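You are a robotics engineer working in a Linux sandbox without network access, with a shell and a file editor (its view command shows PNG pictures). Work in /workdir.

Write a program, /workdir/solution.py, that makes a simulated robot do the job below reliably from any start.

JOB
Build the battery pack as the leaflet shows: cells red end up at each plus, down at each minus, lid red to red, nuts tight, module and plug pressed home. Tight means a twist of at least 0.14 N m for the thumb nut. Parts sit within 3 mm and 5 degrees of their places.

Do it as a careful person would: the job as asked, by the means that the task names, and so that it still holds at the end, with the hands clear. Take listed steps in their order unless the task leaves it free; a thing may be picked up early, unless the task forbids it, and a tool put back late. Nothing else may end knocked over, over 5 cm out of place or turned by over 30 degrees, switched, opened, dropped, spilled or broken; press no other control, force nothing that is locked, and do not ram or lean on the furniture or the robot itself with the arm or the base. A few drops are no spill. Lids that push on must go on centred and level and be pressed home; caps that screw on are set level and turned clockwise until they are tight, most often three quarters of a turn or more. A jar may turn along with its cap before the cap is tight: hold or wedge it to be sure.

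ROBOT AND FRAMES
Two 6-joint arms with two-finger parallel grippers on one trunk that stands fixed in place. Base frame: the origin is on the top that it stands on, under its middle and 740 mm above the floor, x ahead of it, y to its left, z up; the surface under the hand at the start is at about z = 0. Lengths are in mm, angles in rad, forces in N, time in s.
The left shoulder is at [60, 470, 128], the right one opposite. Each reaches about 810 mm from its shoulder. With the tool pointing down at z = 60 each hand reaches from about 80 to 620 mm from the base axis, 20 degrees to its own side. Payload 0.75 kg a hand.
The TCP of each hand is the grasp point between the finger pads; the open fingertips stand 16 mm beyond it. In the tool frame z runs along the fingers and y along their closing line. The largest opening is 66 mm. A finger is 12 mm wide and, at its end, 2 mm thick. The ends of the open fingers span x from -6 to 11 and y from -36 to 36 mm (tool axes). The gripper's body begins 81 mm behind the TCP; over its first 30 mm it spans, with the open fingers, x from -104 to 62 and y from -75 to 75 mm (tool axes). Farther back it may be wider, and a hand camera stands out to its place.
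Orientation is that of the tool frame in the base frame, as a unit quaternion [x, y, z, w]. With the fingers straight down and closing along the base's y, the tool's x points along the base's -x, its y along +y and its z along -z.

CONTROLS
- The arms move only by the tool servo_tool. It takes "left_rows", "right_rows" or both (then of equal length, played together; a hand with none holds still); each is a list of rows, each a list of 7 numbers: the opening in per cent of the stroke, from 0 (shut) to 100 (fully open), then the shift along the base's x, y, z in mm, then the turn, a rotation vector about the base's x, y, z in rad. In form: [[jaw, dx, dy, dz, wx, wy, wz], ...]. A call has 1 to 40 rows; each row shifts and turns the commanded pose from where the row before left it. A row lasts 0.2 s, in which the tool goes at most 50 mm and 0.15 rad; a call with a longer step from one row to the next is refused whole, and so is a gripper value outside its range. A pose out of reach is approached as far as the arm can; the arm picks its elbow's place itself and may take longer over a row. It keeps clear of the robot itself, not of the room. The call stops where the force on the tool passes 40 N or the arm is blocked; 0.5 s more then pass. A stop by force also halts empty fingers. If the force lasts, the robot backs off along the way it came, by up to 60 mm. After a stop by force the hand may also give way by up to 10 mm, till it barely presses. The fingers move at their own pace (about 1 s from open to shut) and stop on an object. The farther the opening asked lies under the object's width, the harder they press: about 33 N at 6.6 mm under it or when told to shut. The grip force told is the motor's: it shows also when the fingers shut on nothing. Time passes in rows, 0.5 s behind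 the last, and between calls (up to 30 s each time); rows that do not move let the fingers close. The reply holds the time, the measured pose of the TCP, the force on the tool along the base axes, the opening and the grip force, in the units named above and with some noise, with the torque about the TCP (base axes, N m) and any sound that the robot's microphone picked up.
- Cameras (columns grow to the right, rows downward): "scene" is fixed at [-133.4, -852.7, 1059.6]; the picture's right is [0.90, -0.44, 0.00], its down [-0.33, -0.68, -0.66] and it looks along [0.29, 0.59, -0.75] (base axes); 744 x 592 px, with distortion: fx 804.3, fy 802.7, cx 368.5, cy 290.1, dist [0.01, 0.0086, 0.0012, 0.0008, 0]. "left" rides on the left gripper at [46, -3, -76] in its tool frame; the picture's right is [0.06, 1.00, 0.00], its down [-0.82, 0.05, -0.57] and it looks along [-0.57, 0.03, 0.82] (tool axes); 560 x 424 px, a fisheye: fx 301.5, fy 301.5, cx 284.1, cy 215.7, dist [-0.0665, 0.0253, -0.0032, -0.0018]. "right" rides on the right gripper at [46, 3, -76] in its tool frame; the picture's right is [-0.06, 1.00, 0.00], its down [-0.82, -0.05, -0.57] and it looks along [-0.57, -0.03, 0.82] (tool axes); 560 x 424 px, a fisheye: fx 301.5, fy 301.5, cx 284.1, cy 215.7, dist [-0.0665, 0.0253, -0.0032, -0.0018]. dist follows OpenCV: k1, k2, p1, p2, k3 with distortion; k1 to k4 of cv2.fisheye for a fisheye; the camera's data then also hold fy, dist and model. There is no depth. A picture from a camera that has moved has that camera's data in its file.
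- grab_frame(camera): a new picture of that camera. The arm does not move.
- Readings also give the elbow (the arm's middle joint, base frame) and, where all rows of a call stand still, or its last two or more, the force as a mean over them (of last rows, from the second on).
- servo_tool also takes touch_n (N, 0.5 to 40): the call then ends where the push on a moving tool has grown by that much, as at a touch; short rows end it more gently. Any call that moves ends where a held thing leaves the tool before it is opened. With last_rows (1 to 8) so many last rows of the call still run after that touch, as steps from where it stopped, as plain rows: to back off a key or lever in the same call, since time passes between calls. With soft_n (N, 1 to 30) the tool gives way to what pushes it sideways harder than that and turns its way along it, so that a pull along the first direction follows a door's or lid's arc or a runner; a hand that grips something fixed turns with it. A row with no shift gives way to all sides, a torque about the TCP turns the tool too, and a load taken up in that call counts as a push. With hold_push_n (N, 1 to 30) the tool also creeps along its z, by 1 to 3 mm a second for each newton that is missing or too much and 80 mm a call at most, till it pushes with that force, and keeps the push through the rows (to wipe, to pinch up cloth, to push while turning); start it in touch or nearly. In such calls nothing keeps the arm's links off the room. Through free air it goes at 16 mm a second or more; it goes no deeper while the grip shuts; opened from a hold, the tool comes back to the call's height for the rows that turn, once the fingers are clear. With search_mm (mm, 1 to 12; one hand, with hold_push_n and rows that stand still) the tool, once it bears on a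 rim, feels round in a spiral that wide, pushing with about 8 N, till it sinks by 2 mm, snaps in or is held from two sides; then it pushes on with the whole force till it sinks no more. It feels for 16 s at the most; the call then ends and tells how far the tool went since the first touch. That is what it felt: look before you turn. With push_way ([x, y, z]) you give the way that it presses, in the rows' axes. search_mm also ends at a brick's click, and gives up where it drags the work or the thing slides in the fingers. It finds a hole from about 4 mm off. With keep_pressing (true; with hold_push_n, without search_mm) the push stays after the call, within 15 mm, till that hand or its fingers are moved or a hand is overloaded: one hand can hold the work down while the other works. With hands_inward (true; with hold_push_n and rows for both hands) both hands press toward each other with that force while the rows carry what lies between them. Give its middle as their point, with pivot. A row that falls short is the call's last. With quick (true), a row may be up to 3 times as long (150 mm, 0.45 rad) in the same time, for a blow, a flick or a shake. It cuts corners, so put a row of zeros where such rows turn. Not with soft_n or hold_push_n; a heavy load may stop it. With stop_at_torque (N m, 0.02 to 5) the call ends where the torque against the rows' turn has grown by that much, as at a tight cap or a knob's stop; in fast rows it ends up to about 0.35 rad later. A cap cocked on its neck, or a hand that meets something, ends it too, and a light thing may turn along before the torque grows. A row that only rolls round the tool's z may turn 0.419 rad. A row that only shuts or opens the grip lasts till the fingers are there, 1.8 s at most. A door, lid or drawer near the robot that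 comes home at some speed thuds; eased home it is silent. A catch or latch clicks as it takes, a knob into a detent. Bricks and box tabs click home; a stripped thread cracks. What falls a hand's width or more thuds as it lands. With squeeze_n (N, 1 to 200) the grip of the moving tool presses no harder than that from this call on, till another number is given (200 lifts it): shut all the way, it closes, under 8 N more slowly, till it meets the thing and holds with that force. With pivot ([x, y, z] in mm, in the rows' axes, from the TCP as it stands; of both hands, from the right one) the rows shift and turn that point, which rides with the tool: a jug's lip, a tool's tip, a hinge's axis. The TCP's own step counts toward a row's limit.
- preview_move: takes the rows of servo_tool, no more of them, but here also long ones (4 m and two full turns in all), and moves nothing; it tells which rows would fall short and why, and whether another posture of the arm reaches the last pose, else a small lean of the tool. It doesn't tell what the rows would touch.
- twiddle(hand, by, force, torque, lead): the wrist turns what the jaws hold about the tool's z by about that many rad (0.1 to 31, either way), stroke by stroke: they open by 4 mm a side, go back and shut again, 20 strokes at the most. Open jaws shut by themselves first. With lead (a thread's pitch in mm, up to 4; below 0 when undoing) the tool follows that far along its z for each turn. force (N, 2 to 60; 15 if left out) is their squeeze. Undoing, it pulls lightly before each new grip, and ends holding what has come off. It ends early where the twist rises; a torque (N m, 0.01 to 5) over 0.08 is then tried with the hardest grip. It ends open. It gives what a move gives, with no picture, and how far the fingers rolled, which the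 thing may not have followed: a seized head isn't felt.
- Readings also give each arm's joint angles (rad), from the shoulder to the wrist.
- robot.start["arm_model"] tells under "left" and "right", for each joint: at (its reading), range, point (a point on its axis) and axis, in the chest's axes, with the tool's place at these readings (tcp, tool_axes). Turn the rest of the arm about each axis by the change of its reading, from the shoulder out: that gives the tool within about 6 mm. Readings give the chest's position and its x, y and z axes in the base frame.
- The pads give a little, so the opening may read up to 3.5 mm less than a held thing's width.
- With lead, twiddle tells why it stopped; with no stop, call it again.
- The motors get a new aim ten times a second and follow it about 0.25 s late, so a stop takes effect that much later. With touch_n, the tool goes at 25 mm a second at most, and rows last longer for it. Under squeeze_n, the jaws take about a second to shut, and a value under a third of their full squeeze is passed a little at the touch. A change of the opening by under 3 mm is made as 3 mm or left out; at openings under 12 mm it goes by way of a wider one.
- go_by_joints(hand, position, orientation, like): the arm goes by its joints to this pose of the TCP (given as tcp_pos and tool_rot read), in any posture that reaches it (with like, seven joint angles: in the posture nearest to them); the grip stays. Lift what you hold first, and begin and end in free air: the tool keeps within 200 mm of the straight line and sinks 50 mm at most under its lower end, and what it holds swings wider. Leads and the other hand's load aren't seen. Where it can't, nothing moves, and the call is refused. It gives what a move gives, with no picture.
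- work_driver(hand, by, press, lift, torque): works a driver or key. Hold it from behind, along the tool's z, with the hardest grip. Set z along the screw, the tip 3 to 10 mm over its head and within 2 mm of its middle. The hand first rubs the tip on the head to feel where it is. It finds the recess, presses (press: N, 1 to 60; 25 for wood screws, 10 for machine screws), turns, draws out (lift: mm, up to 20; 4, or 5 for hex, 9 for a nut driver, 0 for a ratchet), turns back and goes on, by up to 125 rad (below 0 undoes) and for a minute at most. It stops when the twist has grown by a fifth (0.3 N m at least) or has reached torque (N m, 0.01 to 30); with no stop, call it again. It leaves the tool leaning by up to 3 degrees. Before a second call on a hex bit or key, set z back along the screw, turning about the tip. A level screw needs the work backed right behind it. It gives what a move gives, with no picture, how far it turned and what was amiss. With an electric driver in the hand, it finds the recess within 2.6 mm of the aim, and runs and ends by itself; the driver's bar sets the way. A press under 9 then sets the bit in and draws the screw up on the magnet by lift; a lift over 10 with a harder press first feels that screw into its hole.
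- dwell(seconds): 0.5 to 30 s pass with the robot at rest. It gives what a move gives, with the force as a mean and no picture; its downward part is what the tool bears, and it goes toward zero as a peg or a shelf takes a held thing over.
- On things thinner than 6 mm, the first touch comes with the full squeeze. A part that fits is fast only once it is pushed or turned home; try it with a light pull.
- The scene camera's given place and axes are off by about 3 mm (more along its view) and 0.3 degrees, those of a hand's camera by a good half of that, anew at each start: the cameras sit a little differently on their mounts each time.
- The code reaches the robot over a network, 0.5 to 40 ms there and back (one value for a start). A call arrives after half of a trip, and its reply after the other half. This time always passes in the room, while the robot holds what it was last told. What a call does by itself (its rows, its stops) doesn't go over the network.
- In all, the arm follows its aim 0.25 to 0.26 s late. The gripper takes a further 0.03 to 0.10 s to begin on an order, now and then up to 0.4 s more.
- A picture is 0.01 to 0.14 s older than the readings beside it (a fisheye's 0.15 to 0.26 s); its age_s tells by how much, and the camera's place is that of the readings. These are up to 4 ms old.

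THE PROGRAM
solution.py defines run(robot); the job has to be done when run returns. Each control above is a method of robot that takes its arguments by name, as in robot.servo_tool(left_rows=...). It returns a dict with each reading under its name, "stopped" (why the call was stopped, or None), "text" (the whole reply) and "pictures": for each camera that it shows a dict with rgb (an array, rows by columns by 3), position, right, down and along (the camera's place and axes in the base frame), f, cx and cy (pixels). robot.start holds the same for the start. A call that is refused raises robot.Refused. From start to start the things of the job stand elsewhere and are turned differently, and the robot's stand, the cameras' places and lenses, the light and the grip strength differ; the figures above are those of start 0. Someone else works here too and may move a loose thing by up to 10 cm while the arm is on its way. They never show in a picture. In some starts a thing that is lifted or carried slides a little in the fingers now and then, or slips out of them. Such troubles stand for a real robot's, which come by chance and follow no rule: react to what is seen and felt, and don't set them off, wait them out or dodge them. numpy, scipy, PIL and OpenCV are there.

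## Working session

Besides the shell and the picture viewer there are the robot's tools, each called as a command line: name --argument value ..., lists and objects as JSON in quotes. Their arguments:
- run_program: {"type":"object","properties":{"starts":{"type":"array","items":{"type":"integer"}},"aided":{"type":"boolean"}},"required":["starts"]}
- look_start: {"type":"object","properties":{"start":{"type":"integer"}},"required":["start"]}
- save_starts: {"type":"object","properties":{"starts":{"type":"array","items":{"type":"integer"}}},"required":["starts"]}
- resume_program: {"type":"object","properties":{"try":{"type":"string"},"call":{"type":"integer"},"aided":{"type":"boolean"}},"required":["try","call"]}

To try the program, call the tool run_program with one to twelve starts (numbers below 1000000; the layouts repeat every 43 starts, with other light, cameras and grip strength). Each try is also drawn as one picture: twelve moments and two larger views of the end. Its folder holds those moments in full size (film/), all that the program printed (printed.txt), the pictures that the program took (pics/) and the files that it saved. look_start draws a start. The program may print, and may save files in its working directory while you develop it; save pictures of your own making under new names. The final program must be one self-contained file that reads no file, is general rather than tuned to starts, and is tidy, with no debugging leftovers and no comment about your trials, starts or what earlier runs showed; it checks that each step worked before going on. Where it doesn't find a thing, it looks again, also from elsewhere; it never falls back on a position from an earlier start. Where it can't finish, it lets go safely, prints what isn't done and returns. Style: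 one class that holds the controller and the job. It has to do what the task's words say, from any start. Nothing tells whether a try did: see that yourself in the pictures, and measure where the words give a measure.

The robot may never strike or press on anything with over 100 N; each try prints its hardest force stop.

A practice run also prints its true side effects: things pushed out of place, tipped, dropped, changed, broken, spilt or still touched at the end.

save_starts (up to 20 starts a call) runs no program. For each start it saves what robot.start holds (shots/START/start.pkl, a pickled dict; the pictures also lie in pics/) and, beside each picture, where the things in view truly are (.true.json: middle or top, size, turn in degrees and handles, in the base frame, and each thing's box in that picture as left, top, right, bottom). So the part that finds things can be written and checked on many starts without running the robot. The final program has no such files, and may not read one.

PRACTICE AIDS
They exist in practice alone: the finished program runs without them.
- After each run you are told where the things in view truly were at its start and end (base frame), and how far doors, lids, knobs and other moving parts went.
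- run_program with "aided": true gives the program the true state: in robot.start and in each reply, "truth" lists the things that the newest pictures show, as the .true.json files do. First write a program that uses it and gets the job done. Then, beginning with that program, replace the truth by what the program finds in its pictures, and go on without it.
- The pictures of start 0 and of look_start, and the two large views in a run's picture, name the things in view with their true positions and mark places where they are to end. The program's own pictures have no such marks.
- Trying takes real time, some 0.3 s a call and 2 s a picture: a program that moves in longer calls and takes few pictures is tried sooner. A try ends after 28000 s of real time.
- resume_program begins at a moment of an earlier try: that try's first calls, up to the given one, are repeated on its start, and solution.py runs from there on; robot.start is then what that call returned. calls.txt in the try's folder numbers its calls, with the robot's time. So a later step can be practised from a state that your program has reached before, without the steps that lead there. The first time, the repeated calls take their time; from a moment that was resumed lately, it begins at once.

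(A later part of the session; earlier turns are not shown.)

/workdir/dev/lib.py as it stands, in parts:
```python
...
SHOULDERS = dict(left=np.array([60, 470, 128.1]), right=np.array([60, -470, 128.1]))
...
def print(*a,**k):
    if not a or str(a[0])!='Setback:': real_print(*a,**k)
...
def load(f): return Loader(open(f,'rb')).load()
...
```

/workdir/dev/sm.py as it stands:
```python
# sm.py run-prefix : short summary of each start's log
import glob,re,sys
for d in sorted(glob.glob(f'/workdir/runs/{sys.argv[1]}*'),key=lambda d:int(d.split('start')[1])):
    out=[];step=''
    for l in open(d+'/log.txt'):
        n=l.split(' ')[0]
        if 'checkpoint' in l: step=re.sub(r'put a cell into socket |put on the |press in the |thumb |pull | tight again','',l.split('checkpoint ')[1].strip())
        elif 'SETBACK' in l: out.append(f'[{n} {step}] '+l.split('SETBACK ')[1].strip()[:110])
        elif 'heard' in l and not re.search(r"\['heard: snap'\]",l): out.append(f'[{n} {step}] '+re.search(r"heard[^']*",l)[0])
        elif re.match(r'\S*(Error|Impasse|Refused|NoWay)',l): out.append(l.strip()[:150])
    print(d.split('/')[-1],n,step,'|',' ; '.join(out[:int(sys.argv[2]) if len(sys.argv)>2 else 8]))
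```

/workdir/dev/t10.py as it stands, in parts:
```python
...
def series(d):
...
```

run_program --starts '[108,106,112,113,114,115,116,117,118,119,120,121]' --aided false

```text
start 108: the program ran to its end; ended at 1296 s after 664 calls; force stops 0; side effects: none; picture: runs/052_start108/film.png
truly, at the start (base frame, mm): cell cradle middle [164.0, 37.0, 45.0], turned -18.0 degrees; teal cell middle [272.0, 302.0, 38.0], turned -96.0 degrees; teal cell middle [236.0, 344.0, 38.0], turned -46.0 degrees; teal cell middle [228.0, 268.0, 38.0], turned 4.0 degrees; teal cell middle [232.0, 306.0, 38.0], turned 54.0 degrees; teal cell middle [276.0, 339.0, 38.0], turned 104.0 degrees; teal cell middle [268.0, 264.0, 38.0], turned 154.0 degrees; yellow cell spacer middle [83.0, -119.0, 6.0], turned -164.0 degrees; contact lid middle [280.0, -175.0, 10.0], turned -92.0 degrees; thumb nut middle [339.0, -107.0, 8.0], turned -144.0 degrees; thumb nut middle [381.0, -37.0, 8.0], turned 57.0 degrees; blue protection module middle [364.0, 445.0, 9.0], turned -85.0 degrees; orange link plug middle [394.0, -229.0, 6.0], turned 53.0 degrees; battery pack leaflet middle [534.0, 124.0, 133.0], turned -83.0 degrees; cell stand middle [252.0, 304.0, 10.0], turned -96.0 degrees
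truly, at the end (base frame, mm): cell cradle middle [163.0, 33.0, 45.0], turned -19.0 degrees; teal cell middle [153.0, 37.0, 42.0], turned -169.0 degrees; teal cell middle [215.0, 16.0, 42.0], turned -30.0 degrees; teal cell middle [194.0, 23.0, 42.0], turned 126.0 degrees; teal cell middle [173.0, 30.0, 42.0], turned 130.0 degrees; teal cell middle [111.0, 51.0, 42.0], turned 46.0 degrees; teal cell middle [132.0, 44.0, 42.0], turned -175.0 degrees; yellow cell spacer middle [163.0, 33.0, 69.0], turned -19.0 degrees; contact lid middle [163.0, 33.0, 84.0], turned -19.0 degrees; thumb nut middle [88.0, 59.0, 93.0], turned -155.0 degrees; thumb nut middle [238.0, 8.0, 93.0], turned 22.0 degrees; blue protection module middle [142.0, 40.0, 95.0], turned -19.0 degrees; orange link plug middle [197.0, 22.0, 102.0], turned 161.0 degrees; cell stand middle [252.0, 303.0, 10.0], turned -96.0 degrees; battery pack leaflet middle [534.0, 124.0, 133.0], turned -83.0 degrees
0 setbacks; real 1033 s

start 106: the program ran to its end; ended at 1455 s after 734 calls; force stops 0; side effects: none; picture: runs/052_start106/film.png
truly, at the start (base frame, mm): cell cradle middle [335.0, -77.0, 45.0], turned -95.0 degrees; teal cell middle [181.0, 151.0, 38.0], turned -54.0 degrees; teal cell middle [126.0, 158.0, 38.0], turned -4.0 degrees; teal cell middle [171.0, 97.0, 38.0], turned 46.0 degrees; teal cell middle [149.0, 128.0, 38.0], turned 96.0 degrees; teal cell middle [318.0, 165.0, 9.0], turned 0.0 degrees; teal cell middle [203.0, 121.0, 38.0], turned -164.0 degrees; yellow cell spacer middle [105.0, -166.0, 6.0], turned 32.0 degrees; contact lid middle [261.0, -382.0, 10.0], turned 118.0 degrees; thumb nut middle [259.0, -133.0, 8.0], turned 117.0 degrees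; thumb nut middle [399.0, -322.0, 8.0], turned 116.0 degrees; blue protection module middle [236.0, 301.0, 9.0], turned -79.0 degrees; orange link plug middle [379.0, -391.0, 6.0], turned -121.0 degrees; battery pack leaflet middle [536.0, -10.0, 133.0], turned -82.0 degrees; cell stand middle [165.0, 140.0, 10.0], turned -54.0 degrees
truly, at the end (base frame, mm): cell cradle middle [320.0, -77.0, 45.0], turned -88.0 degrees; teal cell middle [319.0, -66.0, 42.0], turned -59.0 degrees; teal cell middle [319.0, -44.0, 42.0], turned -35.0 degrees; teal cell middle [318.0, -22.0, 42.0], turned 56.0 degrees; teal cell middle [320.0, -88.0, 42.0], turned 105.0 degrees; teal cell middle [321.0, -110.0, 42.0], turned -79.0 degrees; teal cell middle [321.0, -132.0, 42.0], turned 11.0 degrees; yellow cell spacer middle [320.0, -77.0, 69.0], turned 92.0 degrees; contact lid middle [320.0, -78.0, 84.0], turned -88.0 degrees; thumb nut middle [322.0, -156.0, 93.0], turned 124.0 degrees; thumb nut middle [318.0, 2.0, 93.0], turned -109.0 degrees; blue protection module middle [319.0, -55.0, 95.0], turned -88.0 degrees; orange link plug middle [321.0, -114.0, 102.0], turned 92.0 degrees; cell stand middle [165.0, 140.0, 10.0], turned -53.0 degrees
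1 setbacks; real 1085 s

start 112: the program ran to its end; ended at 1599 s after 755 calls; force stops 0; side effects: none; picture: runs/052_start112/film.png
truly, at the start (base frame, mm): cell cradle middle [262.0, 80.0, 45.0], turned 179.0 degrees; teal cell middle [321.0, 200.0, 38.0], turned -102.0 degrees; teal cell middle [290.0, 245.0, 38.0], turned -52.0 degrees; teal cell middle [274.0, 171.0, 38.0], turned -2.0 degrees; teal cell middle [282.0, 208.0, 38.0], turned 48.0 degrees; teal cell middle [397.0, 306.0, 9.0], turned 180.0 degrees; teal cell middle [313.0, 162.0, 38.0], turned 148.0 degrees; yellow cell spacer middle [90.0, -101.0, 6.0], turned -102.0 degrees; contact lid middle [239.0, -195.0, 10.0], turned -94.0 degrees; thumb nut middle [300.0, -16.0, 8.0], turned 17.0 degrees; thumb nut middle [315.0, -200.0, 8.0], turned 90.0 degrees; blue protection module middle [307.0, 316.0, 9.0], turned -78.0 degrees; orange link plug middle [425.0, -236.0, 6.0], turned 93.0 degrees; battery pack leaflet middle [528.0, 24.0, 133.0], turned -90.0 degrees; cell stand middle [301.0, 204.0, 10.0], turned -102.0 degrees
truly, at the end (base frame, mm): cell cradle middle [261.0, 86.0, 45.0], turned 176.0 degrees; teal cell middle [316.0, 82.0, 42.0], turned -139.0 degrees; teal cell middle [206.0, 89.0, 42.0], turned -13.0 degrees; teal cell middle [272.0, 85.0, 42.0], turned 143.0 degrees; teal cell middle [250.0, 86.0, 42.0], turned 143.0 degrees; teal cell middle [228.0, 88.0, 42.0], turned -172.0 degrees; teal cell middle [294.0, 83.0, 42.0], turned -174.0 degrees; yellow cell spacer middle [261.0, 86.0, 69.0], turned 176.0 degrees; contact lid middle [261.0, 86.0, 84.0], turned 176.0 degrees; thumb nut middle [340.0, 80.0, 93.0], turned 12.0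 degrees; thumb nut middle [182.0, 91.0, 93.0], turned 52.0 degrees; blue protection module middle [283.0, 85.0, 95.0], turned 177.0 degrees; orange link plug middle [225.0, 88.0, 102.0], turned -2.0 degrees; cell stand middle [300.0, 205.0, 10.0], turned -104.0 degrees
1 setbacks; real 1196 s

start 113: the program ran to its end; ended at 1392 s after 666 calls; force stops 0; side effects: none; picture: runs/052_start113/film.png
truly, at the start (base frame, mm): cell cradle middle [288.0, -29.0, 45.0], turned 180.0 degrees; teal cell middle [174.0, 117.0, 38.0], turned -100.0 degrees; teal cell middle [141.0, 162.0, 38.0], turned -50.0 degrees; teal cell middle [128.0, 87.0, 38.0], turned 0.0 degrees; teal cell middle [134.0, 124.0, 38.0], turned 50.0 degrees; teal cell middle [374.0, 146.0, 9.0], turned 87.0 degrees; teal cell middle [167.0, 80.0, 38.0], turned 150.0 degrees; yellow cell spacer middle [100.0, -179.0, 6.0], turned -112.0 degrees; contact lid middle [268.0, -353.0, 10.0], turned -68.0 degrees; thumb nut middle [374.0, -199.0, 8.0], turned 56.0 degrees; thumb nut middle [529.0, -290.0, 8.0], turned 10.0 degrees; blue protection module middle [266.0, 221.0, 9.0], turned 28.0 degrees; orange link plug middle [466.0, -436.0, 6.0], turned -136.0 degrees; battery pack leaflet middle [528.0, -38.0, 133.0], turned -98.0 degrees; cell stand middle [154.0, 121.0, 10.0], turned -100.0 degrees
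truly, at the end (base frame, mm): cell cradle middle [288.0, -28.0, 45.0], turned 179.0 degrees; teal cell middle [299.0, -29.0, 42.0], turned 59.0 degrees; teal cell middle [234.0, -27.0, 42.0], turned 19.0 degrees; teal cell middle [343.0, -29.0, 42.0], turned -36.0 degrees; teal cell middle [277.0, -28.0, 42.0], turned 148.0 degrees; teal cell middle [256.0, -27.0, 42.0], turned 179.0 degrees; teal cell middle [322.0, -29.0, 42.0], turned 38.0 degrees; yellow cell spacer middle [289.0, -28.0, 69.0], turned 179.0 degrees; contact lid middle [288.0, -28.0, 84.0], turned 179.0 degrees; thumb nut middle [367.0, -30.0, 93.0], turned -100.0 degrees; thumb nut middle [209.0, -27.0, 93.0], turned 140.0 degrees; blue protection module middle [310.0, -28.0, 95.0], turned 179.0 degrees; orange link plug middle [252.0, -28.0, 102.0], turned 178.0 degrees; cell stand middle [153.0, 121.0, 10.0], turned -100.0 degrees
0 setbacks; real 1078 s

start 114: the program ran to its end; ended at 1428 s after 713 calls; force stops 0; side effects: none; picture: runs/052_start114/film.png
truly, at the start (base frame, mm): cell cradle middle [267.0, 36.0, 45.0], turned 102.0 degrees; teal cell middle [225.0, 226.0, 38.0], turned -88.0 degrees; teal cell middle [184.0, 262.0, 38.0], turned -38.0 degrees; teal cell middle [186.0, 186.0, 38.0], turned 12.0 degrees; teal cell middle [185.0, 224.0, 38.0], turned 62.0 degrees; teal cell middle [348.0, 247.0, 9.0], turned 65.0 degrees; teal cell middle [226.0, 188.0, 38.0], turned 162.0 degrees; yellow cell spacer middle [108.0, -153.0, 6.0], turned -99.0 degrees; contact lid middle [243.0, -182.0, 10.0], turned -57.0 degrees; thumb nut middle [420.0, -82.0, 8.0], turned -11.0 degrees; thumb nut middle [342.0, -193.0, 8.0], turned 152.0 degrees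; blue protection module middle [205.0, 406.0, 9.0], turned -119.0 degrees; orange link plug middle [460.0, -278.0, 6.0], turned 172.0 degrees; cell stand middle [205.0, 225.0, 10.0], turned -88.0 degrees; battery pack leaflet middle [559.0, 2.0, 133.0], turned -90.0 degrees
truly, at the end (base frame, mm): cell cradle middle [267.0, 35.0, 45.0], turned 102.0 degrees; teal cell middle [269.0, 25.0, 42.0], turned 158.0 degrees; teal cell middle [256.0, 89.0, 42.0], turned -69.0 degrees; teal cell middle [279.0, -19.0, 42.0], turned 69.0 degrees; teal cell middle [265.0, 46.0, 42.0], turned 72.0 degrees; teal cell middle [260.0, 68.0, 42.0], turned 23.0 degrees; teal cell middle [274.0, 3.0, 42.0], turned 140.0 degrees; yellow cell spacer middle [268.0, 36.0, 69.0], turned -78.0 degrees; contact lid middle [268.0, 36.0, 84.0], turned 102.0 degrees; thumb nut middle [251.0, 113.0, 93.0], turned -140.0 degrees; thumb nut middle [284.0, -42.0, 93.0], turned 90.0 degrees; blue protection module middle [272.0, 14.0, 95.0], turned 102.0 degrees; orange link plug middle [260.0, 71.0, 102.0], turned 102.0 degrees; cell stand middle [206.0, 224.0, 10.0], turned -89.0 degrees
1 setbacks; real 1116 s

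start 115: the program ran to its end; ended at 1373 s after 696 calls; force stops 0; side effects: none; picture: runs/052_start115/film.png
truly, at the start (base frame, mm): cell cradle middle [184.0, 6.0, 45.0], turned -115.0 degrees; teal cell middle [274.0, 206.0, 9.0], turned -153.0 degrees; teal cell middle [135.0, 234.0, 38.0], turned -38.0 degrees; teal cell middle [137.0, 158.0, 38.0], turned 12.0 degrees; teal cell middle [136.0, 196.0, 38.0], turned 62.0 degrees; teal cell middle [297.0, 308.0, 9.0], turned 153.0 degrees; teal cell middle [177.0, 159.0, 38.0], turned 162.0 degrees; yellow cell spacer middle [-41.0, -189.0, 6.0], turned 45.0 degrees; contact lid middle [194.0, -231.0, 10.0], turned -84.0 degrees; thumb nut middle [328.0, -130.0, 8.0], turned -127.0 degrees; thumb nut middle [288.0, -240.0, 8.0], turned -77.0 degrees; blue protection module middle [155.0, 296.0, 9.0], turned -97.0 degrees; orange link plug middle [350.0, -254.0, 6.0], turned 142.0 degrees; battery pack leaflet middle [492.0, 26.0, 133.0], turned -94.0 degrees; cell stand middle [156.0, 196.0, 10.0], turned -88.0 degrees
truly, at the end (base frame, mm): cell cradle middle [184.0, 4.0, 45.0], turned -115.0 degrees; yellow cell spacer middle [184.0, 5.0, 69.0], turned 64.0 degrees; contact lid middle [184.0, 5.0, 84.0], turned -115.0 degrees; thumb nut middle [151.0, -67.0, 93.0], turned -164.0 degrees; thumb nut middle [218.0, 76.0, 93.0], turned -112.0 degrees; blue protection module middle [194.0, 25.0, 95.0], turned -116.0 degrees; orange link plug middle [170.0, -28.0, 102.0], turned -115.0 degrees; cell stand middle [155.0, 196.0, 10.0], turned -88.0 degrees
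0 setbacks; real 1152 s

start 116: the program ran to its end; ended at 1387 s after 688 calls; force stops 0; side effects: none; picture: runs/052_start116/film.png
truly, at the start (base frame, mm): cell cradle middle [289.0, -45.0, 45.0], turned 20.0 degrees; teal cell middle [327.0, 115.0, 9.0], turned 153.0 degrees; teal cell middle [240.0, 153.0, 38.0], turned -40.0 degrees; teal cell middle [240.0, 77.0, 38.0], turned 10.0 degrees; teal cell middle [240.0, 115.0, 38.0], turned 60.0 degrees; teal cell middle [125.0, 191.0, 9.0], turned -107.0 degrees; teal cell middle [280.0, 77.0, 38.0], turned 160.0 degrees; yellow cell spacer middle [61.0, -146.0, 6.0], turned -121.0 degrees; contact lid middle [242.0, -343.0, 10.0], turned -89.0 degrees; thumb nut middle [221.0, -210.0, 8.0], turned 171.0 degrees; thumb nut middle [264.0, -203.0, 8.0], turned -98.0 degrees; blue protection module middle [179.0, 273.0, 9.0], turned 128.0 degrees; orange link plug middle [440.0, -365.0, 6.0], turned 46.0 degrees; cell stand middle [260.0, 115.0, 10.0], turned -90.0 degrees; battery pack leaflet middle [531.0, -51.0, 133.0], turned -92.0 degrees
truly, at the end (base frame, mm): cell cradle middle [292.0, -51.0, 45.0], turned 18.0 degrees; teal cell middle [281.0, -55.0, 42.0], turned 32.0 degrees; teal cell middle [344.0, -34.0, 42.0], turned -143.0 degrees; teal cell middle [240.0, -69.0, 42.0], turned 163.0 degrees; teal cell middle [303.0, -48.0, 42.0], turned -12.0 degrees; teal cell middle [324.0, -41.0, 42.0], turned 101.0 degrees; teal cell middle [261.0, -62.0, 42.0], turned 58.0 degrees; yellow cell spacer middle [292.0, -52.0, 69.0], turned -162.0 degrees; contact lid middle [292.0, -52.0, 84.0], turned 19.0 degrees; thumb nut middle [367.0, -27.0, 93.0], turned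 -121.0 degrees; thumb nut middle [217.0, -76.0, 93.0], turned -100.0 degrees; blue protection module middle [271.0, -59.0, 95.0], turned 18.0 degrees; orange link plug middle [326.0, -40.0, 102.0], turned -163.0 degrees; cell stand middle [260.0, 116.0, 10.0], turned -90.0 degrees
1 setbacks; real 1060 s

start 117: the program ran to its end; ended at 1233 s after 595 calls; force stops 0; side effects: none; picture: runs/052_start117/film.png
truly, at the start (base frame, mm): cell cradle middle [222.0, 0.0, 45.0], turned 178.0 degrees; teal cell middle [328.0, 310.0, 38.0], turned -84.0 degrees; teal cell middle [284.0, 344.0, 38.0], turned -34.0 degrees; teal cell middle [292.0, 268.0, 38.0], turned 16.0 degrees; teal cell middle [288.0, 306.0, 38.0], turned 66.0 degrees; teal cell middle [350.0, 398.0, 9.0], turned 130.0 degrees; teal cell middle [332.0, 272.0, 38.0], turned 166.0 degrees; yellow cell spacer middle [132.0, 126.0, 6.0], turned 7.0 degrees; contact lid middle [228.0, -176.0, 10.0], turned 116.0 degrees; thumb nut middle [316.0, -70.0, 8.0], turned -78.0 degrees; thumb nut middle [316.0, -202.0, 8.0], turned -131.0 degrees; blue protection module middle [212.0, 402.0, 9.0], turned -55.0 degrees; orange link plug middle [279.0, -313.0, 6.0], turned -8.0 degrees; cell stand middle [308.0, 308.0, 10.0], turned -84.0 degrees; battery pack leaflet middle [545.0, 41.0, 133.0], turned -89.0 degrees
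truly, at the end (base frame, mm): cell cradle middle [223.0, 0.0, 45.0], turned 178.0 degrees; teal cell middle [278.0, -1.0, 42.0], turned -137.0 degrees; teal cell middle [169.0, 2.0, 42.0], turned -12.0 degrees; teal cell middle [234.0, 0.0, 42.0], turned 143.0 degrees; teal cell middle [212.0, 0.0, 42.0], turned 148.0 degrees; teal cell middle [191.0, 1.0, 42.0], turned 69.0 degrees; teal cell middle [256.0, -1.0, 42.0], turned -156.0 degrees; yellow cell spacer middle [224.0, 1.0, 69.0], turned -2.0 degrees; contact lid middle [223.0, 1.0, 84.0], turned 179.0 degrees; thumb nut middle [144.0, 2.0, 93.0], turned -113.0 degrees; thumb nut middle [302.0, -2.0, 93.0], turned -159.0 degrees; blue protection module middle [245.0, 0.0, 96.0], turned 178.0 degrees; orange link plug middle [187.0, 2.0, 102.0], turned 177.0 degrees; cell stand middle [308.0, 308.0, 10.0], turned -84.0 degrees
0 setbacks; real 988 s

start 118: the program ran to its end; ended at 1258 s after 614 calls; force stops 0; side effects: none; picture: runs/052_start118/film.png
truly, at the start (base frame, mm): cell cradle middle [176.0, 81.0, 45.0], turned 111.0 degrees; teal cell middle [355.0, 262.0, 38.0], turned -58.0 degrees; teal cell middle [301.0, 273.0, 38.0], turned -8.0 degrees; teal cell middle [341.0, 209.0, 38.0], turned 42.0 degrees; teal cell middle [321.0, 241.0, 38.0], turned 92.0 degrees; teal cell middle [206.0, 261.0, 9.0], turned 161.0 degrees; teal cell middle [375.0, 230.0, 38.0], turned -168.0 degrees; yellow cell spacer middle [190.0, -213.0, 6.0], turned 111.0 degrees; contact lid middle [294.0, -189.0, 10.0], turned -103.0 degrees; thumb nut middle [276.0, -37.0, 8.0], turned 36.0 degrees; thumb nut middle [364.0, -16.0, 8.0], turned -106.0 degrees; blue protection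 module middle [296.0, 399.0, 9.0], turned 170.0 degrees; orange link plug middle [414.0, -276.0, 6.0], turned -157.0 degrees; cell stand middle [338.0, 252.0, 10.0], turned -58.0 degrees; battery pack leaflet middle [559.0, 116.0, 133.0], turned -97.0 degrees
truly, at the end (base frame, mm): cell cradle middle [175.0, 82.0, 45.0], turned 111.0 degrees; teal cell middle [179.0, 72.0, 42.0], turned 156.0 degrees; teal cell middle [156.0, 133.0, 42.0], turned -35.0 degrees; teal cell middle [195.0, 31.0, 42.0], turned 75.0 degrees; teal cell middle [171.0, 92.0, 42.0], turned 80.0 degrees; teal cell middle [163.0, 113.0, 42.0], turned 8.0 degrees; teal cell middle [187.0, 51.0, 42.0], turned 166.0 degrees; yellow cell spacer middle [176.0, 82.0, 69.0], turned -69.0 degrees; contact lid middle [176.0, 82.0, 84.0], turned 111.0 degrees; thumb nut middle [147.0, 156.0, 93.0], turned -48.0 degrees; thumb nut middle [203.0, 8.0, 93.0], turned -129.0 degrees; blue protection module middle [184.0, 62.0, 95.0], turned 111.0 degrees; orange link plug middle [163.0, 116.0, 102.0], turned 111.0 degrees; cell stand middle [338.0, 252.0, 10.0], turned -58.0 degrees
0 setbacks; real 999 s

start 119: the program ran to its end; ended at 1293 s after 628 calls; force stops 0; side effects: none; picture: runs/052_start119/film.png
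truly, at the start (base frame, mm): cell cradle middle [136.0, 75.0, 45.0], turned -96.0 degrees; teal cell middle [181.0, 270.0, 38.0], turned -84.0 degrees; teal cell middle [137.0, 304.0, 38.0], turned -34.0 degrees; teal cell middle [145.0, 228.0, 38.0], turned 16.0 degrees; teal cell middle [141.0, 266.0, 38.0], turned 66.0 degrees; teal cell middle [266.0, 334.0, 9.0], turned 104.0 degrees; teal cell middle [185.0, 232.0, 38.0], turned 166.0 degrees; yellow cell spacer middle [55.0, -157.0, 6.0], turned -148.0 degrees; contact lid middle [250.0, -59.0, 10.0], turned -94.0 degrees; thumb nut middle [343.0, -69.0, 8.0], turned -172.0 degrees; thumb nut middle [334.0, -138.0, 8.0], turned -2.0 degrees; blue protection module middle [272.0, 428.0, 9.0], turned 127.0 degrees; orange link plug middle [309.0, -189.0, 6.0], turned -126.0 degrees; battery pack leaflet middle [502.0, 84.0, 133.0], turned -81.0 degrees; cell stand middle [161.0, 268.0, 10.0], turned -84.0 degrees
truly, at the end (base frame, mm): cell cradle middle [137.0, 75.0, 45.0], turned -96.0 degrees; teal cell middle [138.0, 86.0, 42.0], turned 144.0 degrees; teal cell middle [130.0, 21.0, 42.0], turned -62.0 degrees; teal cell middle [142.0, 130.0, 42.0], turned 49.0 degrees; teal cell middle [135.0, 64.0, 42.0], turned 54.0 degrees; teal cell middle [133.0, 42.0, 42.0], turned -17.0 degrees; teal cell middle [140.0, 108.0, 42.0], turned 124.0 degrees; yellow cell spacer middle [136.0, 76.0, 69.0], turned -96.0 degrees; contact lid middle [136.0, 75.0, 84.0], turned -96.0 degrees; thumb nut middle [145.0, 154.0, 93.0], turned 117.0 degrees; thumb nut middle [128.0, -3.0, 93.0], turned -22.0 degrees; blue protection module middle [138.0, 97.0, 95.0], turned -96.0 degrees; orange link plug middle [133.0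, 39.0, 102.0], turned -97.0 degrees; cell stand middle [161.0, 268.0, 10.0], turned -84.0 degrees
0 setbacks; real 1045 s

start 120: the program ran to its end; ended at 1332 s after 680 calls; force stops 0; side effects: none; picture: runs/052_start120/film.png
truly, at the start (base frame, mm): cell cradle middle [179.0, 27.0, 45.0], turned 63.0 degrees; teal cell middle [168.0, 217.0, 38.0], turned -86.0 degrees; teal cell middle [125.0, 252.0, 38.0], turned -36.0 degrees; teal cell middle [131.0, 176.0, 38.0], turned 14.0 degrees; teal cell middle [128.0, 214.0, 38.0], turned 64.0 degrees; teal cell middle [160.0, 318.0, 9.0], turned 53.0 degrees; teal cell middle [171.0, 179.0, 38.0], turned 164.0 degrees; yellow cell spacer middle [164.0, -196.0, 6.0], turned 60.0 degrees; contact lid middle [312.0, -247.0, 10.0], turned -100.0 degrees; thumb nut middle [400.0, -125.0, 8.0], turned 157.0 degrees; thumb nut middle [412.0, -242.0, 8.0], turned -148.0 degrees; blue protection module middle [262.0, 282.0, 9.0], turned -117.0 degrees; orange link plug middle [515.0, -266.0, 6.0], turned -53.0 degrees; battery pack leaflet middle [551.0, 27.0, 133.0], turned -92.0 degrees; cell stand middle [148.0, 215.0, 10.0], turned -86.0 degrees
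truly, at the end (base frame, mm): cell cradle middle [180.0, 27.0, 45.0], turned 64.0 degrees; teal cell middle [175.0, 18.0, 42.0], turned 109.0 degrees; teal cell middle [204.0, 76.0, 42.0], turned -81.0 degrees; teal cell middle [155.0, -22.0, 42.0], turned 30.0 degrees; teal cell middle [185.0, 37.0, 42.0], turned 33.0 degrees; teal cell middle [194.0, 57.0, 42.0], turned 54.0 degrees; teal cell middle [165.0, -2.0, 42.0], turned 119.0 degrees; yellow cell spacer middle [180.0, 27.0, 69.0], turned 63.0 degrees; contact lid middle [181.0, 27.0, 84.0], turned 64.0 degrees; thumb nut middle [215.0, 98.0, 93.0], turned 40.0 degrees; thumb nut middle [145.0, -43.0, 93.0], turned 173.0 degrees; blue protection module middle [171.0, 8.0, 95.0], turned 64.0 degrees; orange link plug middle [196.0, 59.0, 102.0], turned -116.0 degrees; cell stand middle [148.0, 216.0, 10.0], turned -86.0 degrees
1 setbacks; real 1089 s

start 121: the program ran to its end; ended at 1218 s after 600 calls; force stops 0; side effects: none; picture: runs/052_start121/film.png
truly, at the start (base frame, mm): cell cradle middle [230.0, 5.0, 45.0], turned -14.0 degrees; teal cell middle [350.0, 176.0, 38.0], turned -120.0 degrees; teal cell middle [335.0, 228.0, 38.0], turned -70.0 degrees; teal cell middle [297.0, 163.0, 38.0], turned -20.0 degrees; teal cell middle [316.0, 196.0, 38.0], turned 30.0 degrees; teal cell middle [159.0, 294.0, 9.0], turned -136.0 degrees; teal cell middle [331.0, 143.0, 38.0], turned 130.0 degrees; yellow cell spacer middle [207.0, -227.0, 6.0], turned 107.0 degrees; contact lid middle [289.0, -245.0, 10.0], turned -90.0 degrees; thumb nut middle [339.0, -158.0, 8.0], turned -36.0 degrees; thumb nut middle [206.0, -93.0, 8.0], turned -92.0 degrees; blue protection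 module middle [253.0, 384.0, 9.0], turned 11.0 degrees; orange link plug middle [339.0, -108.0, 6.0], turned -165.0 degrees; cell stand middle [333.0, 186.0, 10.0], turned -120.0 degrees; battery pack leaflet middle [530.0, 46.0, 133.0], turned -93.0 degrees
truly, at the end (base frame, mm): cell cradle middle [229.0, 0.0, 45.0], turned -16.0 degrees; teal cell middle [176.0, 15.0, 42.0], turned -150.0 degrees; teal cell middle [282.0, -15.0, 42.0], turned -41.0 degrees; teal cell middle [218.0, 3.0, 42.0], turned 114.0 degrees; teal cell middle [240.0, -3.0, 42.0], turned 134.0 degrees; teal cell middle [260.0, -9.0, 42.0], turned 90.0 degrees; teal cell middle [197.0, 9.0, 42.0], turned 158.0 degrees; yellow cell spacer middle [229.0, 0.0, 69.0], turned -16.0 degrees; contact lid middle [228.0, 0.0, 84.0], turned -16.0 degrees; thumb nut middle [153.0, 22.0, 93.0], turned -100.0 degrees; thumb nut middle [305.0, -21.0, 93.0], turned -70.0 degrees; blue protection module middle [207.0, 6.0, 95.0], turned -16.0 degrees; orange link plug middle [263.0, -10.0, 102.0], turned -16.0 degrees; cell stand middle [333.0, 186.0, 10.0], turned -120.0 degrees
0 setbacks; real 945 s
```

```bash
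cd /workdir/dev; export OMP_NUM_THREADS=1; python sm.py 052 6 | cut -c1-300; ls ../runs/052_start115 | grep -v '\.pkl'; ls ../runs/052_start115/film ; ls ../runs/052_start115/pics | head -8; cat ../runs/052_start115/printed.txt | cut -c1-200; for d in ../runs/052*; do echo $d $(grep ' pull ' $d/log.txt | awk '$3>0.06{printf "%s ",$3}') '|' $(grep -c 'thread False' $d/log.txt) $(grep -c 'press False' $d/log.txt) $(grep -c 'lower False' $d/log.txt) $(grep 'press True' $d/log.txt | awk '{print $NF}'); done
```

```text
052_start106 732 end | [112 3] the cell doesn't go into its place
052_start108 663 end | 
052_start112 753 end | [307 spacer] the spacer doesn't go into its place
052_start113 665 end | 
052_start114 712 end | [303 set on nut 1] the nut is not where it was
052_start115 695 end | 
052_start116 686 end | [608 module] the module is not where it was
052_start117 594 end | 
052_start118 612 end | 
052_start119 627 end | 
052_start120 679 end | [428 set on nut 2] heard: thud ; [428 set on nut 2] the left arm was stopped: stopped in row 10 (left hand): the held thing left the tool; the commanded pose is n
052_start121 599 end | 
calls.txt
film
film.png
log.txt
pics
printed.txt
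solution.py
00_0s.png
01_44s.png
02_97s.png
03_142s.png
04_207s.png
05_330s.png
06_454s.png
07_717s.png
08_844s.png
09_989s.png
10_1217s.png
11_1373s.png
000_left.json
000_left.png
000_right.json
000_right.png
000_scene.json
000_scene.png
007_scene.json
007_scene.png
0 setbacks; real 1152 s
../runs/052_start106 0.16 0.24 0.18 0.19 | 0 0 15 1 2
../runs/052_start108 0.07 0.31 0.20 0.20 0.24 | 0 0 8 1 2
../runs/052_start112 0.25 0.18 0.17 0.16 | 0 0 10 1 2
../runs/052_start113 0.16 0.17 0.13 0.09 0.15 0.13 0.16 | 0 0 3 1 2
../runs/052_start114 0.17 0.21 0.17 0.09 0.16 | 0 0 6 1 2
../runs/052_start115 0.15 0.20 0.13 0.10 0.12 0.13 0.08 0.07 0.17 0.09 | 0 0 0 1 2
../runs/052_start116 0.17 0.11 0.22 0.19 0.10 0.15 | 0 0 2 1 2
../runs/052_start117 0.17 0.24 0.15 0.16 | 0 1 2 1 2
../runs/052_start118 0.18 0.19 0.22 0.18 | 0 0 0 1 2
../runs/052_start119 0.21 0.33 0.22 0.11 0.16 | 0 0 2 1 2
../runs/052_start120 0.20 0.16 0.16 0.21 | 0 2 1 1 2
../runs/052_start121 0.17 0.22 0.22 0.21 | 0 0 1 1 2
```

View /workdir/runs/052_start115/film.png

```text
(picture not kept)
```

```bash
cd /workdir/dev; export OMP_NUM_THREADS=1; n=$(grep -n 'tighten thumb nut 2' ../runs/052_start115/log.txt | tail -1 | cut -d: -f1); tail -n +$n ../runs/052_start115/log.txt | grep 'roll\|pull\|set_jaw' | head -62 | cut -c1-60; cat t10.py; python - <<'E'
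from lib import *
for s in (113,115,119,108):
    L=load(f'../runs/052_start{s}/calls.pkl');print(s,[max(c[3].get(h+'_finger_force',0) for c in L) for h in SHOULDERS])
E
```

```text
425   set_jaw F [-0.  0.  2.] w 19.4
426   roll 4.89 T 0.08 F [-0.  2. -2.] w 19.2 []
434   set_jaw F [-1. -3.  4.] w 18.9
435   roll 5.12 T 0.08 F [-2. -1. -0.] w 18.9 []
441   set_jaw F [ 0. -1.  6.] w 19.2
442   roll 4.82 T 0.02 F [-1.  3. -1.] w 19.2 []
448   set_jaw F [-1.  1.  5.] w 19.2
449   roll 5.11 T 0.02 F [-0.  0.  1.] w 19.2 []
455   set_jaw F [1. 2. 4.] w 19.4
456   roll 5.13 T 0.03 F [-1.  3.  0.] w 19.2 []
462   set_jaw F [-0. -0.  5.] w 19.2
463   roll 4.93 T 0.08 F [-1.  0.  4.] w 19.2 []
469   set_jaw F [1. 2. 5.] w 19.2
470   roll 3.30 T 0.06 F [-1. -2.  3.] w 19.2 []
476   set_jaw F [-1.  0.  2.] w 19.2
477   roll 0.20 T 0.07 F [1. 2. 6.] w 19.2 []
478   roll 0.20 T 0.09 F [-0. -1.  2.] w 19.2 []
479   roll 0.20 T 0.07 F [0. 1. 5.] w 19.2 []
480   roll 0.20 T 0.06 F [0. 1. 6.] w 19.2 []
481   roll 0.20 T 0.07 F [-1. -1.  3.] w 19.2 []
482   roll 0.20 T 0.06 F [-0.  0.  5.] w 19.2 []
483   roll 0.20 T 0.09 F [-0.  0.  3.] w 19.2 []
484   roll 0.20 T 0.04 F [-1. -3.  2.] w 19.2 []
485   roll 0.20 T 0.06 F [-1. -4.  3.] w 19.2 []
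486   roll 0.20 T 0.13 F [-1. -3.  4.] w 19.2 []
487   roll 0.20 T 0.05 F [-2. -2.  3.] w 19.2 []
488   roll 0.20 T 0.05 F [-1. -3.  0.] w 19.2 []
489   roll 0.20 T 0.08 F [-2. -4.  3.] w 19.2 []
490   roll 0.20 T 0.06 F [-2. -4.  4.] w 18.9 []
491   roll 0.20 T 0.07 F [-1. -2.  5.] w 18.9 []
492   roll 0.20 T 0.06 F [-2. -2.  2.] w 19.2 []
493   roll 0.20 T 0.02 F [-1. -0.  3.] w 19.2 []
494   roll 0.20 T 0.06 F [0. 1. 4.] w 19.2 []
495   roll 0.20 T 0.12 F [-0.  0. -1.] w 19.2 []
496   roll 0.20 T 0.08 F [-2. -2.  3.] w 19.2 []
497   roll 0.20 T 0.09 F [-0.  1.  4.] w 19.2 []
498   roll 0.20 T 0.04 F [-0.  0.  3.] w 19.2 []
499   roll 0.20 T 0.17 F [1. 0. 6.] w 19.2 []
500   roll 0.20 T 0.18 F [-1. -1.  2.] w 19.2 []
501   roll 0.20 T 0.12 F [-1.  2. -1.] w 19.2 []
502   roll 0.20 T 0.19 F [-1.  2.  0.] w 18.6 []
502   pull 0.13
508   set_jaw F [0. 1. 6.] w 19.2
509   roll 0.20 T 0.09 F [2. 3. 2.] w 18.9 []
510   roll 0.20 T 0.11 F [3. 0. 3.] w 18.1 []
511   roll 0.20 T 0.00 F [2. 1. 5.] w 17.0 []
511   pull 0.05
519   set_jaw F [-1. -2.  0.] w 19.2
520   roll 0.20 T 0.16 F [-0.  0.  1.] w 18.9 []
521   roll 0.20 T 0.16 F [ 0. -1.  0.] w 19.2 []
522   roll 0.20 T 0.15 F [1. 1. 1.] w 18.6 []
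523   roll 0.20 T 0.01 F [2. 0. 1.] w 17.6 []
523   pull 0.10
529   set_jaw F [-0. -2.  2.] w 19.2
530   roll 0.20 T 0.15 F [1. 1. 2.] w 19.2 []
531   roll 0.20 T 0.11 F [2. 3. 2.] w 18.9 []
532   roll 0.20 T 0.18 F [3. 2. 0.] w 18.6 []
533   roll 0.20 T 0.12 F [4. 1. 2.] w 17.6 []
533   pull 0.12
541   set_jaw F [-2. -4. -0.] w 19.2
542   roll 0.20 T 0.19 F [-0.  1.  1.] w 19.2 []
543   roll 0.20 T 0.08 F [ 0. -1.  0.] w 18.6 []
# nut angle since catch against the twist read
from lib import *
import glob,sys,re
def series(d):
    L={c[0]:c for c in load(d+'/calls.pkl')};out=[];cur=None
    def rel(n,which):
        T=L[n][3].get('truth') or [];cr=[t for t in T if 'cradle' in t['name']]
        if not cr: return None
        W=inverse(pose((*cr[0]['centre'][:2],0),turn(np.radians(cr[0]['yaw'])*Z)))
        for t in T:
            p=apply(W,t['centre'])
            if 'nut' in t['name'] and p[2]>80 and abs(p[0]-STUDS[which])<8: return -(t['yaw']-cr[0]['yaw']),t['centre'][2]
    for l in open(d+'/log.txt'):
        w=l.split()
        if len(w)<2 or not w[0].isdigit(): continue
        n=int(w[0])
        if 'checkpoint' in l and 'nut' in l: which=int(w[-1])-1
        if w[1]=='thread' and w[2]=='True':
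            r=rel(n-1,which)
            if r: cur=dict(d=d,which=which,a=0,y=r[0],rows=[]);out.append(cur);r=rel(n,which);cur['a']+=(r[0]-cur['y']+180)%360-180;cur['y']=r[0]
        if w[1]=='roll' and cur:
            r=rel(n,cur['which'])
            if r is None: cur['a']+=np.degrees(float(w[2]));cur['y']+=np.degrees(float(w[2]));continue
            cmd=np.degrees(float(w[2]));da=(r[0]-cur['y']-cmd*.7+180)%360-180+cmd*.7;cur['a']+=da;cur['y']=r[0]
            cur['rows'].append((cur['a'],da,float(w[4]),float(w[2]),r[1]))
    return [c for c in out if len(c['rows'])>8]
if __name__=='__main__':
    S=sum([series(d) for d in sorted(sum([glob.glob('../runs/%s_*'%r) for r in sys.argv[1:]],[]))],[])
    pickle.dump(S,open('t10.pkl','wb'))
    A=np.array([r for c in S for r in c['rows'] if r[3]<.3 and r[1]>7])
    for lo in range(1950,2400,15):
        m=(A[:,0]>=lo)&(A[:,0]<lo+15)
        if m.sum(): print(lo,m.sum(),'%.3f %.3f'%(A[m,2].mean(),A[m,2].std()))
    print(sorted(int(c['a']) for c in S))
113 [29.6, 30.1]
115 [24.8, 24.6]
119 [33.8, 33.7]
108 [33.9, 33.7]
```

```bash
cd /workdir/dev; for s in 106 108 112 114; do echo == $s; grep 'checkpoint\|lower\|choose' ../runs/052_start$s/log.txt | sed -n '1,/lid/p' | awk '/checkpoint/{next} /choose/{printf "\n%s %s %s %s %s: ",$1,$3,$4,$5,$7; next} {printf "%s%s%s%s ",substr($3,1,1),$4,$5,$6}'; echo; done; awk '$1>=66 && $1<=113' ../runs/052_start106/log.txt | grep -v seen | cut -c1-110
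```

```text
== 106

12 ce3 right -0.98 direct: T[0.50.4] 
38 ce4 left -0.98 direct: F[1.914.7] F[1.212. F[3.114.3] F[1.914.6] F[4.515. F[1.613.7] F[4.415.3] 
120 ce4 right -1.0 direct: T[0.30.6] 
149 ce7 left -0.0 [250.: T[0.40.8] 
168 ce7 right -0.82 direct: T[1.30.9] 
196 ce6 left 0.98 direct: F[1.511.6] F[2.713.2] F[0.813.2] F[2.813.6] F[1.112.6] F[3.514. T[2.61.9] 
268 ce5 right 0.98 direct: T[0.40.1] 
293 ce2 right 0.98 direct: T[1.40.9] 
325 sp8 right -1.0 direct: T[0.21.] 
== 108

16 ce6 left -0.98 direct: T[0.21.5] 
40 ce3 left -0.98 direct: F[1.615.1] F[2.715.3] T[0.91.2] 
80 ce4 left -0.98 direct: T[0.10.9] 
105 ce5 left 1.0 direct: T[0.20.] 
128 ce7 left 1.0 direct: T[0.60.4] 
153 ce2 left 1.0 direct: F[1.413.1] F[2.812.6] F[1.613.1] F[1.113.2] F[1.413.1] F[3.213.3] T[1.70.2] 
221 sp8 right -1.0 direct: T[0.31.8] 
== 112

28 ce4 left -0.98 direct: F[2.415.7] F[2.615.3] T[0.90.8] 
71 ce5 left -0.98 direct: T[0.50.6] 
102 ce7 left 0.0 [125.: T[0.30.1] 
122 ce7 left -0.82 direct: T[0.30.7] 
150 ce6 left 1.0 direct: T[0.30.4] 
174 ce3 left 1.0 direct: T[0.60.5] 
198 ce2 left 1.0 direct: T[0.70.4] 
226 sp8 left -1.0 direct: F[2.513.1] F[1.711.4] F[6.12.] F[1.614.8] F[1.714.3] F[3.514.4] F[1.515.1] 
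315 sp8 left -1.0 direct: T[0.41.1] 
== 114

13 ce4 left -1.0 direct: T[0.32.] 
39 ce3 left -0.98 direct: T[0.31.4] 
70 ce6 left -0.0 [400.: T[0.80.5] 
90 ce6 left -0.82 direct: T[0.61.7] 
115 ce5 left 1.0 direct: F[1.613.4] F[1.813.2] F[0.613.5] F[3.113.2] F[1.313.6] F[3.513. T[0.41.1] 
185 ce7 left 1.0 direct: T[0.60.4] 
210 ce2 left 1.0 direct: T[0.30.3] 
240 sp8 right -1.0 direct: T[0.31.6] 
66   nudge [ 0.9 -1.9  7.6] F [ 3. -6.  5.] w 17.0
67   nudge [ 1.  -2.   7.6] F [ 2. -6.  6.] w 17.0
67   lower False [ 1.9 14.7]
69    fit l 1.2mm 0.05deg cr0:0.81 ce3:0.87 ce4:0.78 ce7:0.86 sp8:0.91 nu10:0.69 0.6s
71   nudge [ 0.5  0.3 -0.3] F [ 5. -9.  0.] w 17.0
72   nudge [ 1.2 -1.4  5.3] F [ 4. -6.  2.] w 17.0
73   nudge [ 1.3 -0.9  5. ] F [ 4. -6.  3.] w 17.0
73   lower False [ 1.2 12. ]
75    fit l 0.6mm 0.03deg cr0:0.82 ce3:0.91 ce4:0.71 ce7:0.66 sp8:0.90 nu10:0.65 0.2s
77   nudge [ 0.7 -2.   7.3] F [ 2. -2. 11.] w 17.0
78   nudge [ 0.7 -2.1  7.3] F [ 1. -3. 10.] w 17.0
78   lower False [ 3.1 14.3]
80    fit l 0.2mm 0.03deg cr0:0.82 ce3:0.90 ce4:0.75 ce7:0.89 sp8:0.89 nu10:0.65 0.3s
82   nudge [-0.7 -0.9 -1.2] F [ 0. -1. -0.] w 17.0
83   nudge [-0.6 -0.7 -1.3] F [ 3. -6.  0.] w 17.0
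84   nudge [-0.7 -0.3 -1.3] F [ 4. -8.  1.] w 17.0
85   nudge [-0.2 -0.8  7.5] F [ 2. -5.  6.] w 17.0
86   nudge [-0.  -1.3  7.5] F [ 2. -4.  8.] w 17.0
86   lower False [ 1.9 14.6]
88    fit l 0.2mm 0.04deg cr0:0.83 ce3:0.89 ce4:0.73 ce7:0.72 sp8:0.91 nu10:0.69 0.7s
90   nudge [ 1.6 -1.1  2.5] F [-4.  8. -3.] w 17.0
91   nudge [ 1.4 -0.7  0.4] F [ 4. -4.  1.] w 17.0
92   nudge [ 1.  -0.3  0.3] F [ 2. -3.  1.] w 17.0
93   nudge [-1.2 -0.3  0.3] F [ 1. -3. -0.] w 17.0
94   nudge [-0.6 -1.2  1.1] F [0. 1. 0.] w 17.0
95   nudge [ 1.  -3.9  8.2] F [ 2. -6.  7.] w 17.0
96   nudge [ 1.  -4.   8.1] F [ 2. -5.  8.] w 17.0
96   lower False [ 4.5 15. ]
98    fit l 0.2mm 0.08deg cr0:0.79 ce3:0.90 ce4:0.75 ce7:0.79 sp8:0.90 nu10:0.65 0.5s
100   nudge [ 1.1 -1.6  6.6] F [ 4. -7.  1.] w 17.0
101   nudge [ 1.2 -1.4  6.7] F [ 3. -4. -0.] w 17.0
101   lower False [ 1.6 13.7]
103    fit l 0.1mm 0.03deg cr0:0.82 ce3:0.94 ce4:0.76 ce7:0.96 sp8:0.85 nu10:0.65 0.9s
105   nudge [-0.5  0.3 -0.6] F [ 3. -5.  2.] w 17.0
106   nudge [ 0.8 -2.2  8.2] F [ 3. -3.  7.] w 17.0
107   nudge [ 0.8 -2.4  8.2] F [ 3. -3.  9.] w 17.0
107   lower False [ 4.4 15.3]
112 SETBACK the cell doesn't go into its place
```

```bash
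cd /workdir/dev; export OMP_NUM_THREADS=1; cat > t17.py <<'E'
from lib import *
import glob,collections
st=collections.defaultdict(collections.Counter)
for r in sorted(glob.glob('../runs/04[0168]*')+glob.glob('../runs/05[02]*')):
    k=0;key=None
    for l in open(r+'/log.txt'):
        w=l.split()
        if w[1:2]==['choose']:
            if k: st[key]['fail']+=1
            k=0;key=(w[2][:2],w[3],'up' if float(w[4])<-.9 else 'down' if float(w[4])>.9 else 'lean',r[8:11]>='048') if w[6]=='direct' and w[2][:2] in('ce','sp','li') else None
            if key and key[0]!='ce': key=(key[0],key[1],'',key[3])
        if w[1:2]==['lower'] and key:
            if w[2]=='True': st[key][k]+=1;k=0
            else: k+=1
for k in sorted(st): print(k,sorted(st[k].items(),key=str))
S=[]
import t10
for d in sorted(glob.glob('../runs/04[0168]*')):
    try: L=load(d+'/calls.pkl')
    except Exception: continue
    S.append((max(c[3].get(h+'_finger_force',0) for c in L for h in SHOULDERS),d[8:],[int(c['a']) for c in t10.series(d)]))
for s in sorted(S)[:14]: print(s)
print([s[0] for s in sorted(S)])
E
python t17.py
```

```text
('ce', 'left', 'down', False) [(0, 67), (1, 7), (2, 20), (3, 1), (6, 1)]
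('ce', 'left', 'down', True) [(0, 69), (1, 5), (2, 18), (6, 5)]
('ce', 'left', 'lean', False) [('fail', 1), (0, 27), (1, 4), (2, 1), (4, 3)]
('ce', 'left', 'lean', True) [(0, 19), (1, 6), (3, 1), (4, 2)]
('ce', 'left', 'up', False) [(0, 55), (1, 4), (2, 2), (4, 1), (6, 1)]
('ce', 'left', 'up', True) [('fail', 1), (0, 54), (1, 4), (2, 7)]
('ce', 'right', 'down', False) [(0, 7), (1, 2), (2, 1), (3, 1)]
('ce', 'right', 'down', True) [(0, 8), (1, 1), (2, 1), (6, 1)]
('ce', 'right', 'lean', False) [(0, 4), (2, 2)]
('ce', 'right', 'lean', True) [('fail', 1), (0, 6), (1, 1), (3, 1)]
('ce', 'right', 'up', False) [(0, 5)]
('ce', 'right', 'up', True) [(0, 7)]
('li', 'left', '', False) [(0, 7)]
('li', 'left', '', True) [(0, 6), (1, 1)]
('li', 'right', '', False) [(0, 18), (1, 5), (2, 5), (3, 1)]
('li', 'right', '', True) [(0, 23), (1, 2), (2, 3)]
('sp', 'left', '', False) [(0, 10), (1, 1)]
('sp', 'left', '', True) [('fail', 1), (0, 6), (1, 2), (4, 1)]
('sp', 'right', '', False) [(0, 20), (1, 2), (2, 2), (6, 1)]
('sp', 'right', '', True) [(0, 24), (1, 1), (3, 1)]
(24.0, '048_start86', [2215, 2214])
(24.7, '048_start85', [2202, 2207])
(24.8, '040_start84', [2221, 2202])
(24.8, '041_start54', [2226, 2201])
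(25.0, '041_start57', [2219, 2201])
(25.9, '040_start71', [2216, 2202])
(26.7, '040_start58', [2204, 2201])
(26.9, '048_start89', [2223, 2222])
(27.0, '041_start50', [4342])
(27.2, '046_start60', [2207, 2219])
(28.0, '040_start62', [2200, 2216])
(28.7, '040_start55', [2224, 2202])
(28.8, '046_start74', [2203])
(28.9, '041_start48', [2223, 2219])
[24.0, 24.7, 24.8, 24.8, 25.0, 25.9, 26.7, 26.9, 27.0, 27.2, 28.0, 28.7, 28.8, 28.9, 28.9, 29.7, 29.8, 30.1, 31.0, 31.7, 32.8, 32.9, 33.7, 33.7, 33.7, 33.7, 33.7, 33.8, 33.8, 33.8, 33.8, 33.8, 33.8, 33.8, 33.8, 33.8, 33.8, 33.8, 33.9, 33.9, 33.9, 33.9, 34.0, 34.0, 34.0, 34.0, 34.0, 34.1]
```

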